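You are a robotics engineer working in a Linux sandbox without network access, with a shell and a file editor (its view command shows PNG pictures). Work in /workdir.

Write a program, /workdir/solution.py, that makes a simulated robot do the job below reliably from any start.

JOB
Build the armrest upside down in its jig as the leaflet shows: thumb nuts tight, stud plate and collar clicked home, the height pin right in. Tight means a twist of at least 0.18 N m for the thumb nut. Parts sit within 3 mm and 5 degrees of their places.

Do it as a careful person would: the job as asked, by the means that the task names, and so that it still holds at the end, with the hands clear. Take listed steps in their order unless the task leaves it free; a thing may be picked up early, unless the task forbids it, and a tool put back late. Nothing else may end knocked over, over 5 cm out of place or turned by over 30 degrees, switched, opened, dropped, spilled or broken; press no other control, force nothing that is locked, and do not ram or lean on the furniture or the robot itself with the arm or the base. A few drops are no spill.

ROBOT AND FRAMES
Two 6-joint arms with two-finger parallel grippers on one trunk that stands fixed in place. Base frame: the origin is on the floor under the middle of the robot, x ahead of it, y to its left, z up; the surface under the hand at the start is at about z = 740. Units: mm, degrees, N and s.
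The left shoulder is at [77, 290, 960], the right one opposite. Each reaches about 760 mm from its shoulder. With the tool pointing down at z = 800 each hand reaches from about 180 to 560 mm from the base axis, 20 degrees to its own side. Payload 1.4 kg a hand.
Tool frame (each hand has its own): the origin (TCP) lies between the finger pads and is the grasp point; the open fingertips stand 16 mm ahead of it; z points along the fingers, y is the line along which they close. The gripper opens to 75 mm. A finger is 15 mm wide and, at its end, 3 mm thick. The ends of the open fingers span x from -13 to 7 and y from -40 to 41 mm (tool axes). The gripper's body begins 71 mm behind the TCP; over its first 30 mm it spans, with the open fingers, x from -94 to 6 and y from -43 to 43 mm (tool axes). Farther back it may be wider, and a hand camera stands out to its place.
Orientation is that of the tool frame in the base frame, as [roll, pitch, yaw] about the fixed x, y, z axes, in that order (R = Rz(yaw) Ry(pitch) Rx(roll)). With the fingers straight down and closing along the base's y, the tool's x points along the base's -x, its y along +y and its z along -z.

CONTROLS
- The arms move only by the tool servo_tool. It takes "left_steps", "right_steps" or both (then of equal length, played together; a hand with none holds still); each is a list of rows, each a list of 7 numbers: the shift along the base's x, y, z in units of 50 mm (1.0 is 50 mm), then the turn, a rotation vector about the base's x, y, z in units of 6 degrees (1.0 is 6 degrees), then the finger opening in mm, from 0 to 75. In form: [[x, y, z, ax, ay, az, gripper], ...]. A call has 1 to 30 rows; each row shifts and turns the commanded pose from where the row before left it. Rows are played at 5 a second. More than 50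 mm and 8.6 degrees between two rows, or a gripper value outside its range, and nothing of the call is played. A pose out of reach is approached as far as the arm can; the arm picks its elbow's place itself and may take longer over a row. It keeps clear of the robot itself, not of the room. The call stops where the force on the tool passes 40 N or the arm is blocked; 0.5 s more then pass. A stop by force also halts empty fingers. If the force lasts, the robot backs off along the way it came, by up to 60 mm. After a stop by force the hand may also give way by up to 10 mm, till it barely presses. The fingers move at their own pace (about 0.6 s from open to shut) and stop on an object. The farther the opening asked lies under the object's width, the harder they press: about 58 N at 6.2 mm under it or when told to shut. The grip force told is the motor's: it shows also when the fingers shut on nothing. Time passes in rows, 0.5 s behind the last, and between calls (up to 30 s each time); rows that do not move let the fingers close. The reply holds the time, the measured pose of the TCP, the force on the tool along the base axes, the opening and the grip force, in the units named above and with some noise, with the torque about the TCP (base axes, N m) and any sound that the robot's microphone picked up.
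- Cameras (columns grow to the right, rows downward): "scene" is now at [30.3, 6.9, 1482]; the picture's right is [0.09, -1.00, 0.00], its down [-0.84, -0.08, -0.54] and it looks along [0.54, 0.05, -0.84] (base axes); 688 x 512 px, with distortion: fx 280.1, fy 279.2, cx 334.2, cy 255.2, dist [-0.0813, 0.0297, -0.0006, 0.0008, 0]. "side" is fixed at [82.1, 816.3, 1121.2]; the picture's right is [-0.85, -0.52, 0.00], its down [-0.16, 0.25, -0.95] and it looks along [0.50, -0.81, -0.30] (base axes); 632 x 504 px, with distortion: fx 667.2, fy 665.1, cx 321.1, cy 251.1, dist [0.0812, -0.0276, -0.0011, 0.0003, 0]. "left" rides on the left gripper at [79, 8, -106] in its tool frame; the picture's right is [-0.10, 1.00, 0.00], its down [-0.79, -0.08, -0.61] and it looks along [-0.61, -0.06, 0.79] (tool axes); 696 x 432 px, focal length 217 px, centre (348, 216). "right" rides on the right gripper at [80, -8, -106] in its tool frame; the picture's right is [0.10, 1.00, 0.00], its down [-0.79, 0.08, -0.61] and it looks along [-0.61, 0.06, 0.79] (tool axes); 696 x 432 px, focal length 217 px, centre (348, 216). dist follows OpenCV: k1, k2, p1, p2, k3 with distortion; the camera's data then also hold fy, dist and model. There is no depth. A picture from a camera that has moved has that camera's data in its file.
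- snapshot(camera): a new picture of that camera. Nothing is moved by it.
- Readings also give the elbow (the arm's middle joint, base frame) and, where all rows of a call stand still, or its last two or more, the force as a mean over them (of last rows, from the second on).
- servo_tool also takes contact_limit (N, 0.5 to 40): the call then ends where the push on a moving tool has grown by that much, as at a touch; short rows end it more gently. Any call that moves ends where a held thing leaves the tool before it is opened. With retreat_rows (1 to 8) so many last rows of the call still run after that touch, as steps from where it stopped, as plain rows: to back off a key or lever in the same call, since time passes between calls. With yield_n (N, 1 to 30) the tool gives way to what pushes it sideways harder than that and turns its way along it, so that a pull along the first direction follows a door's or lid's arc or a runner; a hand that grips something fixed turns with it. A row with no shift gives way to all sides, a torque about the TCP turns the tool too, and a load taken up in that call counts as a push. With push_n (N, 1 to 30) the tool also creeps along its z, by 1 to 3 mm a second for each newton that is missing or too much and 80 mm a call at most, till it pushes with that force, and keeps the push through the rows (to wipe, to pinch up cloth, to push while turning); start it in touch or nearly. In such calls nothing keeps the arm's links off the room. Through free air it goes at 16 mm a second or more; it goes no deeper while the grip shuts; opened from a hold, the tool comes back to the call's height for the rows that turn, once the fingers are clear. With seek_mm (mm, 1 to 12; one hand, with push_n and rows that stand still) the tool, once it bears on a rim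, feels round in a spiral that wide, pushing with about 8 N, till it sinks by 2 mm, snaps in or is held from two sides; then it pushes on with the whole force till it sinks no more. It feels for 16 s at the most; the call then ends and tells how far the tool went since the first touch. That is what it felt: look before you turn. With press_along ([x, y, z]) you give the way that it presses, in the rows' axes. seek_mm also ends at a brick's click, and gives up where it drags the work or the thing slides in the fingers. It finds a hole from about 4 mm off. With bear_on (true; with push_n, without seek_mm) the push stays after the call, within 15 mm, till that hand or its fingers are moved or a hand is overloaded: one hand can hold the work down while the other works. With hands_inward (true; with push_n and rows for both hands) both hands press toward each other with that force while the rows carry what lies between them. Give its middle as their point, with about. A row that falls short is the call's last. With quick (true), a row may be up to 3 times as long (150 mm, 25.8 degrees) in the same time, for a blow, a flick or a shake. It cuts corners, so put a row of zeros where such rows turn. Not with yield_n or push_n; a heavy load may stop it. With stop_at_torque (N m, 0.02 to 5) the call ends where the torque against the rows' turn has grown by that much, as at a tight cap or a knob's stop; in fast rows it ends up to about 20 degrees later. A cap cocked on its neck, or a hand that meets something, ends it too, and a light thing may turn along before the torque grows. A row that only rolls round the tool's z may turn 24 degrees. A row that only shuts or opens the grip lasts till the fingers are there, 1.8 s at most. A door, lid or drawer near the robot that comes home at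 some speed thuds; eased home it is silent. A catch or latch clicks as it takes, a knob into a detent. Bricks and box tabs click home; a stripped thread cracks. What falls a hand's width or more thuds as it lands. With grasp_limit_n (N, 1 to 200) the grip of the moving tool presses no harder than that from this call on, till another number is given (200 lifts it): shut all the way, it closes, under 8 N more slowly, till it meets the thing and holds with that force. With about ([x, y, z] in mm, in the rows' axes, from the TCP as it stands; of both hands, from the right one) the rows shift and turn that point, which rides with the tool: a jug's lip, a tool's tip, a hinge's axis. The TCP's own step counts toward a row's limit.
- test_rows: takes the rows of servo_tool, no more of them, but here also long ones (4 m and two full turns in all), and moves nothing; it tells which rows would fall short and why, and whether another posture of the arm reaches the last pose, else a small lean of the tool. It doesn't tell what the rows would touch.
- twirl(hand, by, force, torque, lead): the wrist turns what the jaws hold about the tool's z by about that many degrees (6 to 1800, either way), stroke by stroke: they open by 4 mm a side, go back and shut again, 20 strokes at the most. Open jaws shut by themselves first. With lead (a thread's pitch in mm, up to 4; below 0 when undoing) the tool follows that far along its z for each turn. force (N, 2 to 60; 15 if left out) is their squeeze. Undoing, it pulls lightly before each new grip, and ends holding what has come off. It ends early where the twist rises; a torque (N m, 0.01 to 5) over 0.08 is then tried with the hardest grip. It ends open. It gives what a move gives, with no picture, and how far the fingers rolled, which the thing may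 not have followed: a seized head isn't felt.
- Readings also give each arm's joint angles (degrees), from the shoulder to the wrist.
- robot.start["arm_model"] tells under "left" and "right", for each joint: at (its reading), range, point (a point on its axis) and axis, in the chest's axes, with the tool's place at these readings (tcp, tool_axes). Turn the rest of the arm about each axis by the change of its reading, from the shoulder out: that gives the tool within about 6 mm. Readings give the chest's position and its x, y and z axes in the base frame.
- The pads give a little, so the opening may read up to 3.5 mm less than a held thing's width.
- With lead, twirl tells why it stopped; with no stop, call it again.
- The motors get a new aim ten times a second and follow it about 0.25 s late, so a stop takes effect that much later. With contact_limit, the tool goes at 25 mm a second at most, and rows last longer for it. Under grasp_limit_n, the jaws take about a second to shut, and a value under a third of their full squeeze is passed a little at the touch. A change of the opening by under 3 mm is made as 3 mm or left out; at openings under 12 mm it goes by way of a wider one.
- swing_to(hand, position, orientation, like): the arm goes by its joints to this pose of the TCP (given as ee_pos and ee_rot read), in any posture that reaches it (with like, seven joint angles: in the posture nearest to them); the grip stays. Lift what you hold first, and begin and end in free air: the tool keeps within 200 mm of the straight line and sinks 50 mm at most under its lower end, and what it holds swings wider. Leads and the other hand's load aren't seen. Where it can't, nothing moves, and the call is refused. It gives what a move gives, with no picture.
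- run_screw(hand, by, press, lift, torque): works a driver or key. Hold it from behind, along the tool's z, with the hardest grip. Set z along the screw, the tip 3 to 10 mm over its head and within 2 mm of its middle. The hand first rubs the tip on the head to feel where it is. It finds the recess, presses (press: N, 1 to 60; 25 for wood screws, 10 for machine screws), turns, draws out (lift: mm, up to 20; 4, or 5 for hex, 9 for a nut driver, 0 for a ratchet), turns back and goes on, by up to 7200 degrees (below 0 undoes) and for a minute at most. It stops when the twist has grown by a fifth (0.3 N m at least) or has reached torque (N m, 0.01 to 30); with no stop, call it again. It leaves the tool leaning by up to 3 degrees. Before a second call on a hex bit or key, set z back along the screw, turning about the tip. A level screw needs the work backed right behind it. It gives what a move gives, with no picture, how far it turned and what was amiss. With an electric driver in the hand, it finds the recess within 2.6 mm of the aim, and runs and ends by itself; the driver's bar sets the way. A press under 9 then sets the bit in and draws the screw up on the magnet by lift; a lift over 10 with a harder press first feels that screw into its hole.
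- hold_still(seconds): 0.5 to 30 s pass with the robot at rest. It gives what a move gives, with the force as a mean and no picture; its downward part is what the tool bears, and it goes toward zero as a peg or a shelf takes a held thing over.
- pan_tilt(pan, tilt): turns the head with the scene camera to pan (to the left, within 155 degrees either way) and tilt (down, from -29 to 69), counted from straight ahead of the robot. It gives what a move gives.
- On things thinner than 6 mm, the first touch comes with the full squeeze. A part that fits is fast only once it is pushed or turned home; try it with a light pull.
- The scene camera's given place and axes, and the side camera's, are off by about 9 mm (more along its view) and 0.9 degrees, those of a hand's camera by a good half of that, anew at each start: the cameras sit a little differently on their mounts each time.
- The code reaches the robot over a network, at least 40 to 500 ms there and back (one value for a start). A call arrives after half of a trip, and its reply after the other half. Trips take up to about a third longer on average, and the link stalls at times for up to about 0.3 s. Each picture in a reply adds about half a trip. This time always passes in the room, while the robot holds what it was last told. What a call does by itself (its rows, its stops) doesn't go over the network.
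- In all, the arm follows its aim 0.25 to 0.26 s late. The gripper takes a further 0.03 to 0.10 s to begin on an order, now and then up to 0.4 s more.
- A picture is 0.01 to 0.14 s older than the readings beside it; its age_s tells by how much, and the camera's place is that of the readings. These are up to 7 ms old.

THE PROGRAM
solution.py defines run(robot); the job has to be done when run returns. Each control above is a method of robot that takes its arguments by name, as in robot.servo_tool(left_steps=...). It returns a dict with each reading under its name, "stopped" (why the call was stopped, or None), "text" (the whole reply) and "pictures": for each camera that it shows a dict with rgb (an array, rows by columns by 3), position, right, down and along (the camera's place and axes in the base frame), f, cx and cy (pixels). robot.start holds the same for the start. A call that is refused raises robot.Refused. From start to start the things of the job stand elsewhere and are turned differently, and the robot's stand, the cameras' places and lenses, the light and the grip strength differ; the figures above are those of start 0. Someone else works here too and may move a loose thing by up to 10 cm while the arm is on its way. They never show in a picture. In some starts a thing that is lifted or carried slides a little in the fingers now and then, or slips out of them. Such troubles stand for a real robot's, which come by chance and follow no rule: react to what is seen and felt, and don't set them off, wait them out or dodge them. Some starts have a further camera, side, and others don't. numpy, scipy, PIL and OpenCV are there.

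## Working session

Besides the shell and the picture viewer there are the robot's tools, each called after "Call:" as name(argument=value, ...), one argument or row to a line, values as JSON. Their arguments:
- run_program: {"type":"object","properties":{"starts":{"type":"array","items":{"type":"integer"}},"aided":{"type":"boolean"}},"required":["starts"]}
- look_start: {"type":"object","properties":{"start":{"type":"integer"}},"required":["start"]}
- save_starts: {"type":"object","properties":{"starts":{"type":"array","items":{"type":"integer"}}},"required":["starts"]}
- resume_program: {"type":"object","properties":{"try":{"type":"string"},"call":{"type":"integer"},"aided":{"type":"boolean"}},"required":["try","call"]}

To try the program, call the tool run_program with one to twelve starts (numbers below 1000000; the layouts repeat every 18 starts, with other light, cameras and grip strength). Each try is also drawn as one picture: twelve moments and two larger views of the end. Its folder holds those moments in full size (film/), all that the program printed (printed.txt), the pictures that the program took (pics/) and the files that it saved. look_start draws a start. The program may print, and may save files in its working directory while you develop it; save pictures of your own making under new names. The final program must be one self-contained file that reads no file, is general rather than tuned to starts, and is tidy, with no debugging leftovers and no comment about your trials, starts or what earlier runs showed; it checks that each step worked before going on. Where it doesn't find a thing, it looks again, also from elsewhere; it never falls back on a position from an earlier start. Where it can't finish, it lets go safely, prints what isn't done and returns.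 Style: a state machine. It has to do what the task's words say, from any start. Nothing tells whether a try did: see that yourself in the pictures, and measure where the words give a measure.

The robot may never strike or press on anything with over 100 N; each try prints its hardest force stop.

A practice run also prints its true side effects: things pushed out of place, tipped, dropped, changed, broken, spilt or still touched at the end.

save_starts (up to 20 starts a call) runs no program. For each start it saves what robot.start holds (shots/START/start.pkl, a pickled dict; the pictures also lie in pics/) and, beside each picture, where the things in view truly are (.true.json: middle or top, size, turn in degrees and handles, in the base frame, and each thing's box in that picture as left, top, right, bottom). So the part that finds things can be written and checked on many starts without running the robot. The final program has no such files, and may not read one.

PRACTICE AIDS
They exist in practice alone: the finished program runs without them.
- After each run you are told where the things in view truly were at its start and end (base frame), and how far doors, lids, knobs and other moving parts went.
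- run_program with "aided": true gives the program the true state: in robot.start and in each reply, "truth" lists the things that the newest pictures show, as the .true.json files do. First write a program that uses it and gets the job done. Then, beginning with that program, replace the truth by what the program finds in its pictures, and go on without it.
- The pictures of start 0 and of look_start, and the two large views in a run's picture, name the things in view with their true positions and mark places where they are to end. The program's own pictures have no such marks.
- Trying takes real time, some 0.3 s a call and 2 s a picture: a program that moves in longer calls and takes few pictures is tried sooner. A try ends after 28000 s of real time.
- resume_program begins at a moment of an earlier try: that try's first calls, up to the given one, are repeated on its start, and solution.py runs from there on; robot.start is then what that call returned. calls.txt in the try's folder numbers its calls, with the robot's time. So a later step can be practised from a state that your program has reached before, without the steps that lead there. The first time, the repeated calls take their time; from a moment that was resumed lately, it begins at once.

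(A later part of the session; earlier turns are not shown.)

```bash
cd /workdir; cat src/68_seats.py src/70_plan.py
```

```text
# ---------------------------------------------------------------- where the parts belong

ACROSS = rot(Z, 90)


class Seat:
    """The place of one part in the armrest."""

    def __init__(self, kind, pose, mate, travel, shorts=(0,), out=Z, snap=0.0):
        self.kind, self.nominal, self.mate = kind, pose, mate
        self.snap = snap  # the last mm of the way, which take a firm push
        self.travel = travel  # mm from where the part first can touch to its place
        self.shorts = np.array(shorts, float)  # mm short of its place at which the fingers may let go
        self.way_out = np.asarray(out, float)
        self.part = None
        self.loose = kind is NUT

    @property
    def drift(self):
        """How far the part that this one mates with lies off its drawn place."""
        if not self.mate or not self.mate.part:
            return np.eye(4)
        return flattened(self.mate.kind.twin(self.mate.part.pose, self.mate.nominal) @ inv(self.mate.nominal))

    @property
    def pose(self):
        return self.drift @ self.nominal

    @property
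    def out(self):
        return self.drift[:3, :3] @ self.way_out

    @property
    def root(self):
        """The pad's seat: all other parts move with the pad."""
        return self.mate.root if self.mate else self

    @property
    def guides(self):
        """The seated parts whose places fix this one."""
        return [seat.part for seat in dict.fromkeys([self.mate, self.root]) if seat and seat is not self]

    def fill(self, part, views):
        """Takes a part as seated, level and at its drawn height, where the pictures show it within its play."""
        part.node.pose = self.kind.twin(self.pose, part.pose)
        part.node.cov = upright_spread(part.pose, 0.4, 0.02, 0.02, 0.5)
        Fit(views, [part.node]).settle()
        pose, chain = part.pose, [self.root.part.node] if self.mate else []
        chain.append(Node(inv(chain_pose(chain)) @ pose, upright_spread(pose, 0.5, 0.02, 0.02, 0.4)))
        self.part, part.body, part.seated = part, Body(self.kind.shape, chain), True

    def lack(self, pose):
        """How far the middle of a part at some pose stands short of this seat."""
        middles = carry(np.array([pose, self.pose]), [self.kind.shape.centre])[:, 0]
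        return (middles[0] - middles[1]) @ self.out

    def holds(self, pose, lack, slack=1.0):
        """Whether a part at some pose is in line with this seat and lacks no more than so much."""
        inside = along(self.out, -self.lack(pose), pose)
        distance, angle = apart(self.kind.twin(inside, self.pose) @ shift(*self.kind.shape.centre), self.pose @ shift(*self.kind.shape.centre))
        return distance < 2.6 * slack and angle < 4.5 * slack and -3.5 < self.lack(pose) < lack

    @property
    def top(self):
        """The height at which the next part lies on this one."""
        return self.nominal[2, 3] + self.kind.shape.solids[0].points[:, 2].max()

    def ahead(self):
        """Poses from which the part is put in."""
        return along(self.out, self.travel + 12, self.pose) @ self.kind.symmetries

    def releases(self):
        """Poses at which the part may be let go, and what each costs."""
        poses = along(self.out, self.shorts, self.pose)[:, None] @ self.kind.symmetries
        return poses.reshape(-1, 4, 4), np.repeat((self.shorts - self.shorts[0]) / min(self.travel / 3, 15), len(self.kind.symmetries))


def armrest():
    """The seats in the order of the leaflet."""
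    pad = Seat(PAD, frame(ACROSS, (0, 0, 12)), None, 16)
    plate = Seat(PLATE, frame(ACROSS, (0, 0, 32)), pad, 6, (0, 2), snap=2.5)
    strip = Seat(STRIP, frame(ACROSS, (0, 0, 48)), plate, 32)
    column = Seat(COLUMN, frame(ACROSS, (0, 0, 56)), plate, 24)
    spacers = [Seat(SPACER, frame(ACROSS, (0, y, 62)), plate, 18, (0, 3, 6)) for y in (STUD, -STUD)]
    nuts = [Seat(NUT, frame(ACROSS, (0, y, 70)), plate, 10, (5.5,)) for y in (STUD, -STUD)]
    liners = [Seat(LINER, frame(rot(Z, 90 * sign), (0, 0.4 * sign, 121.4)), column, 30.6, (0, 4)) for sign in (1, -1)]
    collar = Seat(COLLAR, frame(ACROSS, (0, 0, 143.3)), column, 18, snap=2.5)
    bracket = Seat(BRACKET, frame(ACROSS.T, (0, 0, 62)), column, 103.5, (0, 12, 24, 36, 48, 60))
    pin = Seat(PIN, frame(rot(Y, -90), (19.3, 0, 98)), column, 34, (0, 6, 12), out=-X)
    return [pad, plate, strip, column] + spacers + nuts + liners + [collar, bracket, pin]
# ---------------------------------------------------------------- ways to take a part and to put it

PAD_POINTS = np.array([point for point in grid(np.arange(-21, 6, 2.0), 0, np.arange(-6, 15.1, 1.5))
                       if FINGER_ROOM.height(point[None] + 1.5 * Y)[0] < -0.7])


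def skin(shape, tools, reaches):
    """How far to either side the shape extends in front of each point of the finger pads."""
    sides = np.full((2, len(tools), len(PAD_POINTS)), -np.inf)
    for first in range(0, len(tools), 500):
        some = slice(first, first + 500)
        origins, reach = carry(tools[some], PAD_POINTS).astype(np.float32), reaches[some, None]
        for solid in shape.solids:
            planes = solid.planes.astype(np.float32)
            slope = tools[some, None, :3, 1].astype(np.float32) @ planes[:, :3].T
            cut = -(origins @ planes[:, :3].T + planes[:, 3]) / np.where(np.abs(slope) < 1e-6, 1e-6, slope)
            enter = np.maximum(np.where(slope <= -1e-6, cut, -np.inf).max(2), -reach)
            leave = np.minimum(np.where(slope > -1e-6, cut, np.inf).min(2), reach)
            sides[:, some] = np.where(enter < leave, np.maximum(sides[:, some], [leave, -enter]), sides[:, some])
    return sides


def pinched(kind, hold, width):
    """The hold as the shutting fingers make it: the part square to the pads and midway between them."""
    axes = np.vstack([hold[:3, :3] @ axis for axis, _, _ in kind.pinches])
    axis = axes[np.abs(axes[:, 1]).argmax()]
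    if kind.round:
        axis = unit(Y - hold[:3, 2] * hold[1, 2])
    hold = turned_about((0, 0, TIP - 5), turn_onto(axis * np.sign(axis[1]), Y)) @ hold
    half = skin(kind.shape, inv(hold)[None], np.array([width / 2 + 8])).max((1, 2))
    return shift(y=(half[1] - half[0]) / 2) @ hold if np.isfinite(half).all() else hold


class Grasps:
    """Poses of the tool, in a part's own frame, in which the fingers pinch it well."""

    known = {}

    def __init__(self, poses, widths, costs, skews):
        self.poses, self.widths, self.costs, self.skews = map(np.asarray, (poses, widths, costs, skews))

    @staticmethod
    def trials(kind):
        """Tool poses square to the faces that can be pinched, and the widths there."""
        tools = [frame(np.concatenate([turn_onto(Y, sign * axis) @ rot(Y, np.arange(0, 360, 10)) for sign in (1, -1)]),
                       anchors[:, None]).reshape(-1, 4, 4) for axis, _, anchors in kind.pinches]
        return np.concatenate(tools), np.repeat([width for _, width, _ in kind.pinches], [len(some) for some in tools])

    @classmethod
    def square(cls, kind):
        if kind not in cls.known:
            tools, widths = cls.trials(kind)
            grasps = cls.rated(kind, tools @ shift(z=5 - TIP), widths, 0 * widths)
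            cls.known[kind] = grasps.only(np.isfinite(grasps.costs))
        return cls.known[kind]

    @classmethod
    def askew(cls, part, arm):
        """Grasps that meet the faces at an angle, bred for a part that lies at the end of the arm's reach."""
        squares, widths = cls.trials(part.kind)
        bodies, scatter = arm.world.obstacles([part]), np.array([4, 0, 4, 28, 5, 28])
        bases = arm.dice.choice(np.flatnonzero((part.pose @ squares)[:, 2, 2] < -0.2), 40000)
        twists = arm.dice.uniform(-1, 1, (len(bases), 6)) * scatter
        twists[:, 3::2] *= arm.dice.uniform(0, 1.5, (len(bases), 1)).clip(0, 1)
        poses = part.pose @ squares[bases] @ from_twist(twists) @ shift(z=5 - TIP)
        tips = poses[:, 2, :3] @ FINGER_ROOM.corners[:4].T + poses[:, 2, 3:] - np.abs(poses[:, 2, 1:2]) * widths[bases, None] / 2
        some = np.flatnonzero((tips.min(1) > ground_under(part.middle)) & np.isfinite(strain(arm, poses, False)[0]))[:2000]
        bases, twists = bases[some], twists[some]
        for step in (0.3, 0.2, 0.12, 0.08, 0):
            tools = squares[bases] @ from_twist(twists) @ shift(z=5 - TIP)
            grasps = cls.rated(part.kind, tools, widths[bases], np.hypot(twists[:, 3], twists[:, 5]))
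            some = np.flatnonzero(np.isfinite(grasps.costs))
            grasps = grasps.only(some)
            if not step or not len(some):
                return grasps
            poses = part.pose @ grasps.poses
            reach, room = arm.reaches(poses)[1], hand_room(arm, poses, grasps.widths, bodies)
            costs = (grasps.costs + 25 / np.maximum(reach, 5) + 0.5 * np.maximum(5 - reach, 0)
                     + cramped(np.maximum(room, 1)) + 3 * np.maximum(1 - room, 0))
            best = some[grasps.varied(costs, 30)]
            parents = np.r_[best, best[(len(best) * arm.dice.uniform(0, 1, 500) ** 2).astype(int)]]
            bases, twists = bases[parents], twists[parents]
            twists[len(best):] += step * arm.dice.normal(size=(500, 6)) * [15, 0, 8, 20, 25, 20]

    @classmethod
    def rated(cls, kind, tools, widths, skews):
        """Centres the tools; their costs grow as the pads meet less of the part or its weight twists them more."""
        sides = skin(kind.shape, tools, widths / 2 + 6 + skews / 4)
        half = np.maximum(sides.max(2), 0)
        touch = sides > half[..., None] - 1.4
        count = np.maximum(touch.sum(2), 1)
        middles = touch @ PAD_POINTS / count[..., None]
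        lever = np.sum(touch * np.linalg.norm(PAD_POINTS - middles[:, :, None], axis=3), 2) / count
        lever = np.maximum(lever.mean(0), 0.1)
        depth = TIP - np.where(touch, PAD_POINTS[:, 2], TIP).min(2).max(0)
        tools = tools @ frame(place=np.outer(half[0] - half[1], Y) / 2)
        offset = np.abs(carry(inv(tools), [kind.balance])[:, 0] - middles.mean(0))
        twisting = np.hypot(offset[:, 0], offset[:, 2]) / lever + offset[:, 1] / (lever + 0.35 * widths)
        costs = 14 / count.min(0) + 4 / np.maximum(depth - 2.5, 0.1) + (skews / 13) ** 2 + 0.08 * kind.weight * twisting
        good = (count.min(0) >= 5) & (costs < 12) & (np.linalg.norm(middles[0] - middles[1], axis=1) < 0.6 * widths)
        widths = np.where(skews > 0, 2 * np.ceil(half.sum(0) / 2), widths)
        good &= (widths < 69) & (skews < 28)
        for gap in np.unique(widths[good]):
            some = np.flatnonzero(good & (widths == gap))
            good[some] = Probe.of_hand("left", gap + 4).clearance(tools[some], [Body(kind.shape, [])], 3) > 0.6
        return cls(tools, widths, np.where(good, costs, np.inf), skews)

    def squared(self, kind):
        """The same grasps as they are once the shutting fingers have set the part square."""
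        poses = [inv(pinched(kind, inv(pose), width)) if skew else pose for pose, width, skew in zip(self.poses, self.widths, self.skews)]
        return Grasps(np.reshape(poses, (-1, 4, 4)), self.widths, self.costs, self.skews)

    def only(self, some):
        return Grasps(self.poses[some], self.widths[some], self.costs[some], self.skews[some])

    def varied(self, costs, most):
        """Numbers of the cheapest grasp from each of several directions."""
        order = np.argsort(costs)[:np.isfinite(costs).sum()]
        return order[thinned(self.poses[order, :3, 1:3].reshape(-1, 6), 0.22)[:most]] if len(order) else order


def strain(arm, tools, exact=True, grace=0):
    """A cost for tool poses that grows near the limits of the arm; infinite beyond them, less some grace."""
    joints, room = arm.reaches(tools) if exact else solve_joints(arm.side, arm.roughly(tools))
    room = room if exact else room - 2
    cost = 5 / np.maximum(room, 1) + (angle_between(tools[..., :3, 2], -Z) / 65) ** 2 + (joints[..., 4] / 75) ** 2
    return np.where((room > 3.5 - grace) & (joints[..., 2] < 155 + grace), cost, np.inf), joints


def cramped(room, grace=0):
    return np.where(room > 0.8 - grace / 1.5, 3 / np.maximum(room, 0.8) - 3 / 8 + 2 * np.maximum(0.8 - room, 0), np.inf)


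def hand_room(arm, tools, widths, bodies):
    """How far the hand keeps from some bodies at each pose when it is opened a little wider than a part."""
    room = np.zeros(len(tools))
    for width in np.unique(widths):
        room[widths == width] = Probe.of_hand(arm.side, min(width + 7, 75)).clearance(tools[widths == width], bodies, 8)
    return room


def holding(arm, poses, grasps, bodies, grace=0):
    """The cost of holding a part at each of some poses by each of some grasps."""
    tools = poses[:, None] @ grasps.poses
    costs = np.full(tools.shape[:2], np.inf)
    pose, grasp = np.nonzero(tools[..., 2, 2] < 0.2)
    cost, joints = strain(arm, tools[pose, grasp], grace=grace)
    pose, grasp, joints, cost = (values[np.isfinite(cost)] for values in (pose, grasp, joints, cost))
    room = np.minimum(hand_room(arm, tools[pose, grasp], grasps.widths[grasp], bodies), arm.link_room(joints, 8, alone=True))
    costs[pose, grasp] = cost + cramped(room, grace)
    return costs


ASIDE = Body(Shape([box((-60, 60), (-135, 135), (0, 60)), box((20, 60), (-385, -315), (0, 60))], step=100), [])


class Places:
    """Free places on the bench where a part can be laid down in order to take it anew."""

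    def __init__(self, world, part, keep_off=()):
        kind, self.part = part.kind, part
        spots = grid(np.arange(-250, 131, 15), np.arange(-420, 381, 15), 0)
        spots[:, 2] = [ground_under(spot) for spot in spots]
        reach = kind.shape.radius + 8
        around = spots[:, None] + np.c_[np.vstack([circle(reach, sides=16), circle(reach / 2, sides=8)]), np.zeros(24)]
        level = np.all((BENCH.height(around * [1, 1, 0] + 4 * Z, 1) < 0) == (spots[:, 2:] > 0), 1)
        room = np.min([body.shape.height(carry(inv(body.pose), spots + height * Z), reach + 70)
                       for body in [world.leaflet, world.rests, ASIDE] + [other.body for other in world.lying([part])] + list(keep_off)
                       for height in (4, 30)], 0) - reach
        chosen = []
        for k in np.argsort(-room + 0.05 * np.abs(spots[:, 0] + 150)):
            if level[k] and room[k] > 8 and len(chosen) < 7 and all(np.linalg.norm(spots[k] - spot) > 90 for spot in chosen):
                chosen.append(spots[k])
        downs = np.vstack([kind.rests, kind.rests * np.array([-1, -1, 1])][:1 + (len(kind.symmetries) > 1)])
        self.rests = frame(np.array([turn_onto(down, -Z) for down in downs[thinned(downs, 0.01)]]))
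        self.rests[:, :3, 3] = -(self.rests[:, :3, :3] @ kind.shape.centre)
        self.rests[:, 2, 3] = -lowest(kind.shape, self.rests[:, :3, :3])
        self.stands = frame(rot(Z, np.arange(0, 360, 20)), np.reshape(chosen, (-1, 1, 3))).reshape(-1, 4, 4)
        self.leaning = [self.leans(rest) for rest in self.rests]

    def leans(self, rest):
        """Poses on an edge from which the part tips back onto this rest, and their costs."""
        kind = self.part.kind
        poses, costs = [rest], [0.0]
        for axis in (X, -X, Y, -Y):
            angles = np.arange(0, 71, 5.0)
            leaned = frame(rot(axis, angles)) @ rest
            leaned[:, 2, 3] = -lowest(kind.shape, leaned[:, :3, :3])
            rise = carry(leaned, [kind.balance])[:, 0, 2] - carry(rest, [kind.balance])[0, 2]
            for k in range(2, len(angles) - 3):
                if np.diff(rise[:k + 4]).min() > 0 and rise[k] < 13:
                    poses.append(leaned[k])
                    costs.append(0.5 + angles[k] / 20 + rise[k] / 6)
        return np.array(poses), np.array(costs)

    def costs(self, arm, grasps, lean, grace=0):
        """For each rest, stand and grasp the cost of holding the part there, and its pose on each rest."""
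        costs = np.full((len(self.rests), len(self.stands), len(grasps.poses)), np.inf)
        chosen = np.zeros((len(self.rests), len(grasps.poses), 4, 4))
        for k, (poses, extra) in enumerate(self.leaning):
            tools = poses[:None if lean else 1, None] @ grasps.poses
            rooms = np.zeros(tools.shape[:2])
            for width in np.unique(grasps.widths):
                some, outline = grasps.widths == width, hand_corners(arm.side, min(width + 7, 75))
                rooms[:, some] = (tools[:, some, 2, :3] @ outline.T).min(2) + tools[:, some, 2, 3]
            cost = cramped(np.minimum(rooms, 8), grace) + extra[:len(tools), None] + (angle_between(tools[..., :3, 2], -Z) / 50) ** 2
            best, cost = cost.argmin(0), cost.min(0)
            chosen[k], some = poses[best], np.flatnonzero(np.isfinite(cost))
            costs[k][:, some] = cost[some] + strain(arm, self.stands[:, None] @ tools[best[some], some], False, grace)[0]
        return costs, chosen


Pick = namedtuple("Pick", "plan cost arm grasp tool")


class Plan:
    """The cheapest way to bring one part to its seat, or only out of the way, by as many grasps as it takes."""

    EXTRA_LEG = 4.0

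    def __init__(self, world, arms, part, seat=None, keep_off=()):
        self.world, self.arms, self.part, self.seat, self.keep_off = world, arms, part, seat, keep_off
        self.places = self.values = None

    def seating(self, arm, grasps, grace=0):
        """For each way of letting go at the seat and each grasp the cost, and the part's poses for these ways."""
        if not self.seat:
            return np.full((1, len(grasps.poses)), np.inf), None
        poses, extra = self.seat.releases()
        costs = holding(arm, poses, grasps, self.world.obstacles([self.part]), grace) + extra[:, None]
        pose, grasp = np.nonzero(np.isfinite(costs))
        ahead = np.tile(self.seat.ahead(), (len(self.seat.shorts), 1, 1))
        costs[pose, grasp] += strain(arm, ahead[pose] @ grasps.poses[grasp], grace=grace)[0] / 2
        return costs, poses

    def weigh_places(self):
        """Works out what it would still cost to finish from each place."""
        self.places = Places(self.world, self.part, self.keep_off)
        self.values = np.zeros((len(self.places.rests), len(self.places.stands)))
        if not self.seat or not self.values.size:
            return
        every, tables = Grasps.square(self.part.kind), []
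        for arm in self.arms:
            seating = self.seating(arm, every)[0].min(0)
            some = np.union1d(every.varied(seating + every.costs, 70), every.varied(every.costs, 110)[::1 + len(every.poses) // 900])
            grasps = every.only(some)
            tables.append((self.places.costs(arm, grasps, False)[0] + grasps.costs, self.places.costs(arm, grasps, True)[0], seating[some]))
        self.values += np.inf
        for _ in range(2):
            self.values = np.min([(lift + np.minimum(seating, self.EXTRA_LEG + 2 + (drop + self.values[..., None]).min((0, 1)))).min(2)
                                  for lift, drop, seating in tables], 0)

    def laying(self, arm, grasps, grace=0):
        """For each grasp the cost of going on by way of the table."""
        if self.places is None:
            self.weigh_places()
        costs, poses = self.places.costs(arm, grasps, True, grace)
        return self.EXTRA_LEG + costs + self.values[..., None], poses

    def picks(self):
        """Ways to take the part where it lies, the best first."""
        kind, found = self.part.kind, []
        for askew in (False, True):
            if askew and min([np.inf] + [pick.cost for pick in found]) < (6 if kind in (PAD, PLATE, STRIP) else 30):
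                break
            twins, offers = self.part.pose @ kind.symmetries[:None if kind.round and not askew else 1], []
            for arm in self.arms:
                every = Grasps.askew(self.part, arm) if askew else Grasps.square(kind)
                lifting = holding(arm, twins, every, self.world.obstacles([self.part])) + every.costs
                twin, grasp = np.nonzero(np.isfinite(lifting))
                lifting[twin, grasp] += strain(arm, along(Z, 25, twins[twin] @ every.poses[grasp]))[0] / 2
                some = np.flatnonzero(np.isfinite(lifting.min(0)))
                grasps, lifting = every.only(some), lifting[:, some]
                offers.append((arm, grasps, lifting, self.seating(arm, grasps.squared(kind))[0].min(0)))
            direct = min((lifting.min(0) + onward).min(initial=np.inf) for _, _, lifting, onward in offers)
            for arm, grasps, lifting, onward in offers:
                some = grasps.varied(lifting.min(0), 100)
                if len(some) and direct > lifting.min() + self.EXTRA_LEG + 4:
                    onward[some] = np.minimum(onward[some], self.laying(arm, grasps.only(some).squared(kind))[0].min((0, 1), initial=np.inf))
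                total = lifting + onward
                for k in grasps.varied(total.min(0), 12):
                    twin = total[:, k].argmin()
                    found.append(Pick(self, total[twin, k], arm, grasps.only([k]), twins[twin] @ grasps.poses[k]))
        return sorted(found, key=lambda pick: pick.cost)
```

```bash
cd /workdir; cat src/75_skills.py
```

```text
# ---------------------------------------------------------------- what a hand does with a part

def shows_there(view, part):
    """Whether a picture bears out the part's pose: True, False, or None if too little of it would show."""
    shown, share = support([view], part.body)
    if share < 0.5 and shown > 40: log('support', part.kind.name, round(shown), round(share, 2))
    return None if shown < 40 else bool(share > 0.33)


def check_around(arm):
    """Makes sure that the last picture shows the loose parts near the hand where they are thought to be."""
    for part in arm.world.lying([arm.held]) if arm.view.quality else ():
        if not part.seated and np.linalg.norm(part.middle - arm.pose[:3, 3]) < 200:
            shown, share = support([arm.view], part.body)
            if shown > 70 and share < 0.3 and find_among([arm.view], part, [part.pose], lambda pose: spread(1, 1)) < 0.4:
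                raise Missing(part)


def way_back(arm, tool, opening):
    """The direction in which the open hand best leaves a pose, and how far it goes to be clear."""
    hand, best = Probe.of_hand(arm.side, opening), []
    distances = np.arange(5, 101, 5.0)
    for way in unit(np.array([Z - tool[:3, 2], -tool[:3, 2], Z, Z - tool[:3, 2] + 0.7 * tool[:3, 0],
                              -tool[:3, 2] - 0.6 * tool[:3, 0], Z - tool[:3, 2] - 0.7 * X])):
        poses = along(way, distances, tool)
        joints, room = arm.reaches(poses)
        free = np.minimum(hand.clearance(poses, arm.world.obstacles(), 13), arm.link_room(joints, 13))
        count = max(1, min(np.argmin(np.r_[(room > 1.5) & (free > -0.5), False]),
                           np.argmax(np.r_[(free > 12) & (distances > 38), True]) + 1))
        best.append((free[count - 1] / 2 + min(count, 6) + 2 * min(free[:count].min(), 4) - count / 20, way, distances[count - 1]))
    return max(best, key=lambda offer: offer[0])[1:]


def withdraw(arm):
    """Takes the empty hand away from what it is near."""
    if arm.free_room(arm.joints[None])[0] < arm.MARGIN:
        way, distance = way_back(arm, arm.pose, arm.gap)
        arm.line(along(way, distance, arm.pose), pace=10)


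def rise(arm, height):
    """Raises the hand towards a height, as far as it freely goes."""
    distances = np.arange(10, height - arm.pose[2, 3] + 10, 10)
    offers = [(0, None)]
    for way in (Z, Z - 0.5 * X, Z - X) if len(distances) else ():
        poses = along(way, distances, arm.pose)
        joints, room = arm.reaches(poses)
        count = np.argmin(np.r_[(room > 2) & (arm.free_room(joints) > 5), False])
        offers.append((count, poses[count - 1]))
    count, pose = max(offers, key=lambda offer: offer[0])
    if count:
        arm.line(pose, pace=20)


def widest(arm, tool, width, but):
    """The opening that leaves most room both to the part and to what stands around it."""
    openings = np.minimum(width + np.array([6, 8, 11, 14, 18]), 75)
    rooms = [min(Probe.of_hand(arm.side, opening).clearance(tool[None], arm.world.obstacles(but), 10)[0], (opening - width) / 2)
             + 0.01 * opening for opening in openings]
    return openings[np.argmax(rooms)]


def steer(arm, goal, loose, within, tries=3, out=None):
    """Looks and corrects until the tool is at a goal that depends on what is seen; most exactly if a way out is given."""
    for _ in range(tries):
        if out is None:
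            arm.arrive(goal(), within, 2)
        else:
            arm.land(goal(), out)
        view = arm.look(loose)
        if arm.held:
            follow_hold(arm)
        for part in loose[:1] if view else ():
            if not part.seated and shows_there(view, part) is False:
                raise Missing(part)
        miss = arm.pose[:3, 3] - goal()[:3, 3]
        log('steer', miss, to_twist(inv(goal()) @ arm.pose)[3:])
        miss -= 0 if out is None else 0.7 * out * (miss @ out)
        if view and max(np.linalg.norm(miss), 1.2 * apart(arm.pose, goal())[1]) < within:
            return True
    return False


def reach_for(arm, part, tool, opening):
    """Brings the open fingers round a part, to the place that a tool pose has on it."""
    way, distance = way_back(arm, tool, opening)
    planned = part.pose
    log('reach', part.kind.name, arm.side, 'open', opening, 'way', way, distance)
    arm.grip(opening)
    arm.travel(arm.aim(along(way, distance, tool))[1])

    def goal(height):
        return lambda: along(way, height, part.kind.twin(part.pose, planned) @ inv(planned) @ tool)

    steer(arm, goal(distance), [part], 6.0, 1)
    check_around(arm)
    if distance > 25:
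        steer(arm, goal(20), [part], 2.5, 2)
    steer(arm, goal(8), [part], 1.5, 3, way)
    arm.line(goal(0)(), pace=3)
    if not arm.look([part]) or apart(arm.pose, goal(0)())[0] > 1.8:
        steer(arm, goal(0), [part], 1.2, 2, way)
    log('at', arm.pose[:3, 3] - goal(0)()[:3, 3])


def take(arm, part, grasp, tool):
    """Grips a part that lies free and measures how it sits in the fingers."""
    width, kind = grasp.widths[0], part.kind
    log('take', kind.name, 'grasp', to_twist(grasp.poses[0]), 'skew', grasp.skews[0])
    opening = widest(arm, tool, width, [part])
    if kind.shape.half.min() < 5:
        room = Probe.of_hand(arm.side, opening).clearance(along(-Z, np.arange(4.0), tool), arm.world.obstacles([part]), 2)
        tool = along(-Z, np.argmax(room < 0.3), tool)
    part.node.cov = part.node.cov + upright_spread(part.pose, 2, 0.05, 0.05, 2)
    reach_for(arm, part, tool, opening)
    arm.grip(0)
    if not (-14 if grasp.skews[0] else -6) < arm.gap - width < 3:
        arm.grip(opening)
        raise Missing(part)
    part.node.pose = arm.pose @ pinched(kind, inv(arm.pose) @ part.pose, width)
    skew = grasp.skews[0]
    part.node.cov = part.node.cov + upright_spread(part.pose, 1.0, 0.05 + skew / 10 + 0.5 * (kind.weight < 0.4), 0.05 + skew / 4, 1 + skew / 4)
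    view = arm.look([part])
    hold = inv(view.chain[0].pose if view else arm.pose) @ part.pose
    arm.held, arm.hold, arm.pinch, arm.emphasis = part, Node(hold), arm.gap, None
    arm.shown, moved = hold_in_picture(arm, hold, 0.15)
    arm.hold = Node(arm.shown if moved else hold)
    arm.note_edges()
    log('hold', to_twist(inv(grasp.poses[0]) @ inv(kind.twin(hold, inv(grasp.poses[0])))), 'bias', to_twist(inv(hold) @ arm.shown), moved)


def lift(arm):
    """Raises the held part until it is clear of its neighbours."""
    heights, offers = np.arange(5, 71, 5.0), []
    for way in (Z, Z - 0.3 * X, Z - 0.7 * X):
        poses = along(way, heights, arm.pose)
        joints, room = arm.reaches(poses)
        free = arm.free_room(joints)
        count = min(np.argmin(np.r_[(room > 0) & (free > min(free[0], 0) - 1.5), False]),
                    np.argmax(np.r_[(free > arm.MARGIN + 8) & (heights > 12), True]) + 1)
        offers += [(min(free[count - 1], arm.MARGIN + 4) + 6 * way[0], poses[count - 1])] if count else []
    if offers and arm.line(max(offers, key=lambda offer: offer[0])[1], pace=8):
        raise Trouble(f"the {arm.held.kind.name} does not come up")
    arm.look()
    follow_hold(arm)


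def hold_in_picture(arm, start, gain):
    """Where the last picture shows the held part, and whether that is farther from a pose than errors would explain."""
    (near, near_share), (far, far_share) = arm.hold_seen(start, 1.0, 2.0), arm.hold_seen(start, 5.0, 8.0)
    log('   shares', round(near_share, 2), round(far_share, 2), to_twist(inv(start) @ near), to_twist(inv(start) @ far))
    return (far, True) if far_share > near_share + gain else (near, False)


def follow_hold(arm):
    """Compares the held part with how it last showed, and takes over any change."""
    shown = hold_in_picture(arm, arm.shown, 0.08)[0]
    moved = [arm.lens.pixels(carry(inv(arm.mount.pose) @ pose, arm.held.kind.shape.cloud)) for pose in (arm.shown, shown)]
    change = np.sqrt(np.mean((moved[1] - moved[0])[arm.lens.inside(moved[0])] ** 2) * 2)
    if change > 0.9:
        log('SLIP', change)
        arm.hold = Node(shown @ inv(arm.shown) @ arm.hold.pose)
        arm.shown = shown
    arm.note_edges()


def let_go(arm):
    """Opens the fingers and draws the hand back."""
    part, tool = arm.held, arm.pose
    part.put(tool @ arm.hold.pose, spread(1, 1))
    arm.held = arm.hold = None
    arm.grip(widest(arm, tool, arm.gap + 2, [part]))
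    withdraw(arm)


def find_among(views, part, poses, cov):
    """Fits a part from each of some poses and keeps the one that the pictures bear out best; gives its share."""
    results = []
    for pose in poses:
        part.node.pose, part.node.cov = pose, cov(pose)
        fit = Fit(views, [part.node]).settle()
        shown, share = support(views, part.body)
        results.append(((share - 0.3) * np.sqrt(shown), share * (shown > 40), part.pose, fit.cov + spread(0.1, 0.1)))
    _, share, part.node.pose, part.node.cov = max(results, key=lambda result: result[0])
    return share


def lay_down(arm, pose, down):
    """Sets the held part on the bench at a pose and sees where it has come to lie."""
    part = arm.held

    def goal(height):
        return lambda: along(Z, height, pose) @ inv(arm.hold.pose)

    steer(arm, goal(20), [], 5.0, 1)
    steer(arm, goal(4), [], 2.0, 2)
    arm.press(-Z, 2, 1.6)
    arm.look(pressed=True)
    follow_hold(arm)
    let_go(arm)
    view = arm.look()
    poses = [part.kind.tipped(part.pose, down), part.kind.levelled(part.pose)]
    poses += [along(way, 5, pose) for pose in poses for way in (X, Y, -X, -Y)]
    share = find_among([view], part, poses, lambda pose: upright_spread(pose, 4, 0.1, 0.1, 6)) if view else 0
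    log('laid', round(share, 2), to_twist(part.pose), true_of(part.kind.name))
    if share < 0.55:
        raise Missing(part)


def fingertip_poses(arm, points, way, lean, count=4000):
    """Random poses of the shut hand, leaning from a direction, whose foremost corner is at one of some points."""
    uniform = arm.dice.uniform
    turns = (turn_onto(Z, way) @ rot(Z, uniform(0, 360, count)) @ rot(X, lean * uniform(0, 1, count) ** 0.7)
             @ rot(Z, uniform(0, 360, count)))
    tips = carry(frame(turns), grid((-6, 7), (-3, 3), TIP))
    ahead = tips @ way
    weights = unit(np.exp(ahead - ahead.max(1, keepdims=True))) ** 2
    corner = np.sum(weights[..., None] * tips, 1)
    corner += np.outer(ahead.max(1) - corner @ way, way)
    return frame(turns, points[arm.dice.integers(len(points), size=count)] - corner)


def poke(arms, part, points, way, newtons, travel):
    """Pushes a part along a direction with shut fingertips; returns the arm that did it."""
    offers = []
    for arm in arms:
        tools = fingertip_poses(arm, points, way, 60 if abs(way[2]) > 0.5 else 88)
        costs, joints = strain(arm, tools)
        costs += (angle_between(tools[:, :3, 2], way) / 35) ** 2 + strain(arm, along(way, -25, tools))[0] / 2
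        some = np.argsort(costs)[:min(200, np.isfinite(costs).sum())]
        hand, others = Probe.of_hand(arm.side, 0), arm.world.obstacles([part])
        room = np.min([hand.clearance(along(way, travel, tools[some]), others, 8), arm.link_room(joints[some], 8, alone=True),
                       2 * hand.clearance(along(way, -4, tools[some]), [part.body], 4) - 4], 0)
        offers += [(cost, arm, tool) for cost, tool in zip(costs[some] + cramped(room), tools[some]) if np.isfinite(cost)]
    if not offers:
        raise Trouble(f"no way to push the {part.kind.name}")
    _, arm, tool = min(offers, key=lambda offer: offer[0])
    log('poke', arm.side, to_twist(tool))
    if arm.other.order > 0:
        arm.other.go_home()
    withdraw(arm)
    arm.grip(0)
    arm.travel(arm.aim(along(way, -25, tool))[1])
    steer(arm, lambda: along(way, -25, tool), [], 5.0, 1)
    steer(arm, lambda: along(way, -4, tool), [], 1.5, 2)
    arm.press(way, min(newtons, 6), 1.6 + travel / 12)
    arm.press(way, newtons, 2.6)
    arm.press(way, 1, 1.2)
    arm.line(along(way, -25, arm.pose), pace=8)
    arm.grip(30)
    return arm


def back_out(arm, seat):
    """Draws the held part off its seat."""
    arm.line(along(seat.out, seat.travel + 10 - seat.lack(arm.pose @ arm.hold.pose), arm.pose), pace=5)


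class Insertion:
    """Brings the held part to its seat and works it in."""

    GENTLE, FIRM, TRIES = 5.0, 27.0, 9

    def __init__(self, arm, seat, release):
        self.arm, self.seat = arm, seat
        self.short = seat.lack(release)
        self.turn = inv(seat.pose) @ along(seat.out, -self.short, release)

    def goal(self, height, aside=(0, 0, 0)):
        return lambda: shift(*aside) @ along(self.seat.out, height, self.seat.pose @ self.turn) @ inv(self.arm.hold.pose)

    def lack(self):
        """How far the part still has to go, by a new picture."""
        arm = self.arm
        arm.look(pressed=True)
        follow_hold(arm)
        pose = arm.view.chain[0].pose @ arm.hold.pose
        log('lack', to_twist(inv(self.seat.pose) @ self.seat.kind.twin(pose, self.seat.pose)), true_of(self.seat.kind.name))
        return self.seat.lack(pose)

    def approach(self):
        ahead = self.goal(self.seat.travel + 12)
        self.arm.travel(self.arm.aim(ahead())[1])
        steer(self.arm, ahead, self.seat.guides, 5.0, 1)

    def work_in(self):
        """Sets the part on its seat, each time where the opening is then likeliest to be; tells whether it went in."""
        arm, seat = self.arm, self.seat
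        depth = min(seat.travel - max(self.short, seat.snap), 6)
        spots = grid(*2 * [np.arange(-4, 4.1, 0.4)], 0) @ turn_onto(Z, seat.out).T
        close = np.exp(-0.5 * np.sum((spots[:, None] - spots) ** 2, 2) / 0.9 ** 2)
        odds = np.exp(-0.5 * np.sum(spots ** 2, 1) / 1.5 ** 2)
        for attempt in range(self.TRIES):
            spot = np.argmax(close @ odds)
            hover = self.goal(seat.travel + 3.5, spots[spot])
            arm.land(hover(), seat.out)
            steer(arm, hover, seat.guides, 0.9, 1 if attempt else 3, seat.out)
            arm.land(hover(), seat.out, beyond=3.5 + max(depth, 5))
            if self.lack() < seat.travel - depth / 2 and self.in_line() and self.sink():
                return True
            reached = np.linalg.norm(spots - arm.view.chain[0].pose[:3, 3] + self.goal(0)()[:3, 3], axis=1).argmin()
            odds *= (1 - 0.6 * close[spot]) * (1 - 0.6 * close[reached])
            back_out(arm, seat)
        return False

    def in_line(self):
        """Whether the last picture shows the part square over its seat."""
        return self.seat.holds(self.arm.view.chain[0].pose @ self.arm.hold.pose, self.seat.travel, slack=1.5)

    def sink(self):
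        """Brings the part the rest of the way; tells whether it is far enough in to be let go."""
        arm, seat = self.arm, self.seat
        if seat.kind is NUT:
            arm.press(-Z, self.GENTLE, 1.4)
            Strokes(arm, seat, inv(arm.hold.pose), arm.held).begin_thread(self.turn)
        elif self.short > seat.snap:
            arm.line(self.goal(self.short)(), pace=4, contact_limit=18)
            return self.lack() < self.short + min(4, (seat.travel - self.short) / 2)
        else:
            arm.press(-seat.out, self.GENTLE, 1.4 + seat.travel / 14)
        lack = self.lack()
        if seat.snap or lack > self.short + 2.5 and self.in_line():
            arm.press(-seat.out, self.FIRM if seat.snap else 2.5 * self.GENTLE, 2.4)
            lack = self.lack()
        arm.press(-seat.out, 1, 1.6)
        return lack < max(self.short + 2.5, seat.travel / 3, seat.snap + 2)


class Strokes:
    """Turns a nut on its stud by circling it with the hand, as far at a time as there is room."""

    OPENING, STEP, PITCH = 35.0, 5.0, 1.0
    TIGHT, AMPLE = 0.24, 0.38  # N m; both lie above what is asked, because the motors tell the torque only roughly

    def __init__(self, arm, seat, grasp, part):
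        self.arm, self.seat, self.grasp, self.part = arm, seat, grasp, part
        self.lack = seat.shorts[0]
        spins = np.arange(0, 360, self.STEP)
        tools = np.array([along(Z, lack, seat.pose) @ frame(rot(Z, spins)) @ grasp for lack in (0, self.lack)]).reshape(-1, 4, 4)
        joints, room = arm.reaches(tools)
        some = np.flatnonzero((room > 8) & (np.abs(joints[:, 4]) < 72))
        free = np.zeros(len(tools), bool)
        free[some] = ((Probe.of_hand(arm.side, self.OPENING).clearance(tools[some], arm.world.obstacles([part]), 5) > 3.5)
                      & (arm.link_room(joints[some], 5, alone=True) > 3.5))
        self.free = free.reshape(2, -1).all(0)
        runs = [0]
        for free in np.tile(self.free, 2):
            runs.append((runs[-1] + 1) * free)
        self.first, self.span = self.STEP * (np.argmax(runs) - 1), self.STEP * (min(max(runs), 23) - 1)

    @classmethod
    def longest(cls, arms, seat, part):
        grasps = [frame(DOWN @ rot(Y, lean), (0, 0, height)) @ shift(z=5 - TIP) for lean in range(-60, 31, 10) for height in (18, 20.5)]
        return max((cls(arm, seat, grasp, part) for arm in arms for grasp in grasps),
                   key=lambda strokes: strokes.span - angle_between(strokes.grasp[:3, 2], -Z) / 2 - 2 * strokes.grasp[2, 3])

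    def nut(self, spin):
        return along(Z, self.lack, self.seat.pose) @ frame(rot(Z, spin))

    def tool(self, spin):
        return self.nut(spin) @ self.grasp

    def turn(self, start, end, pace, still=0, **options):
        """Circles from one spin to another by so many degrees a row; tells why it was stopped, if it was."""
        spins = start + (end - start) * eased(int(abs(end - start) / pace) + 2)
        return self.arm.play(np.vstack([steps_between(self.arm.aim(self.tool(spins))[0]), np.zeros((still, 6))]), **options)

    def twist(self):
        """The torque about the stud that the last reading tells."""
        arm = self.arm
        lever = (arm.read - inv(arm.world.base) @ self.nut(0))[:3, 3] / 1000
        return arm.reply[arm.side + "_torque"][2] + np.cross(lever, arm.reply[arm.side + "_contact_force"])[2]

    def begin_thread(self, turn):
        """Gives the nut its first turn, so that it stays on the stud."""
        spin = np.degrees(np.arctan2(turn[1, 0], turn[0, 0]))
        ahead = self.free[(round(spin / self.STEP) - np.arange(1, 13)) % len(self.free)]
        self.turn(spin, spin - self.STEP * max(np.argmin(np.r_[ahead, False]), 1), 5, push_n=4, press_along=[0, 0, -1], stop_at_torque=0.4)

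    def measure(self):
        """Sees how far the nut still stands over its place."""
        self.part.put(self.nut(0), upright_spread(self.seat.pose, 0.4, 0.7, 0.3, 1))
        view = self.arm.look([self.part] + self.seat.guides)
        if view and shows_there(view, self.part) is False:
            raise Missing(self.part)
        self.lack = self.seat.lack(self.part.pose)
        log('nut at', round(self.lack, 2), self.arm.pose[:3, 3] - self.tool(self.first)[:3, 3], true_of('thumb nut'))

    def stroke(self, idle=(0,), shut=True, enough=np.inf):
        """One stroke, in as many pieces as idle twists are given, and back; gives the twist beyond them after each piece."""
        arm, twists = self.arm, []
        start, options = arm.pose, {"push_n": 3, "press_along": [0, 0, -1], "stop_at_torque": 0.9} if shut else {}
        if shut:
            arm.grip(0)
            if not 20 < arm.gap < 29:
                arm.grip(self.OPENING)
                raise Missing(self.part)
        spins = np.linspace(self.first, self.first - self.span, len(idle) + 1)
        for spin, end, friction in zip(spins, spins[1:], idle):
            stopped = self.turn(spin, end, 8, still=5, **options)
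            twists.append(1.0 if stopped and "torque" in stopped else self.twist() - friction)
            if stopped or len(twists) > 1 and np.mean(twists[-2:]) > enough:
                break
        turned = -to_twist(arm.pose @ inv(start))[5]
        log('stroke', stopped, turned, np.array(twists))
        arm.grip(self.OPENING)
        self.lack -= shut * turned / 360 * self.PITCH
        arm.line(self.tool(self.first - turned))
        self.turn(self.first - turned, self.first, 8)
        arm.arrive(self.tool(self.first), 1.2, 2)
        self.measure()
        arm.arrive(self.tool(self.first), 1.5, 2)
        return twists

    def tighten(self):
        """Runs the nut down, then turns it on bit by bit until it takes an ample twist."""
        self.lack = self.seat.lack(self.part.pose)
        self.part.put(self.nut(0), upright_spread(self.seat.pose, 0.4, 0.7, 0.3, 1))
        reach_for(self.arm, self.part, self.tool(self.first), self.OPENING)
        for _ in range(int((self.lack / self.PITCH + 2) * 360 / self.span)):
            if self.lack < 0.9 or self.stroke()[0] > self.TIGHT and self.lack < 2:
                break
        if self.lack > 2:
            raise Trouble("the thumb nut does not run down")
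        idle, twists = self.stroke(np.zeros(int(self.span / 30) + 2), shut=False), [0]
        for _ in range(int(1000 / self.span)):
            twists += self.stroke(np.clip(idle, 0, None), enough=self.AMPLE)
            if np.mean(twists[-2:]) > self.AMPLE:
                break
        if np.mean(twists[-2:]) < self.TIGHT:
            raise Trouble("the thumb nut does not come tight")
        return np.mean(twists[-2:])
```

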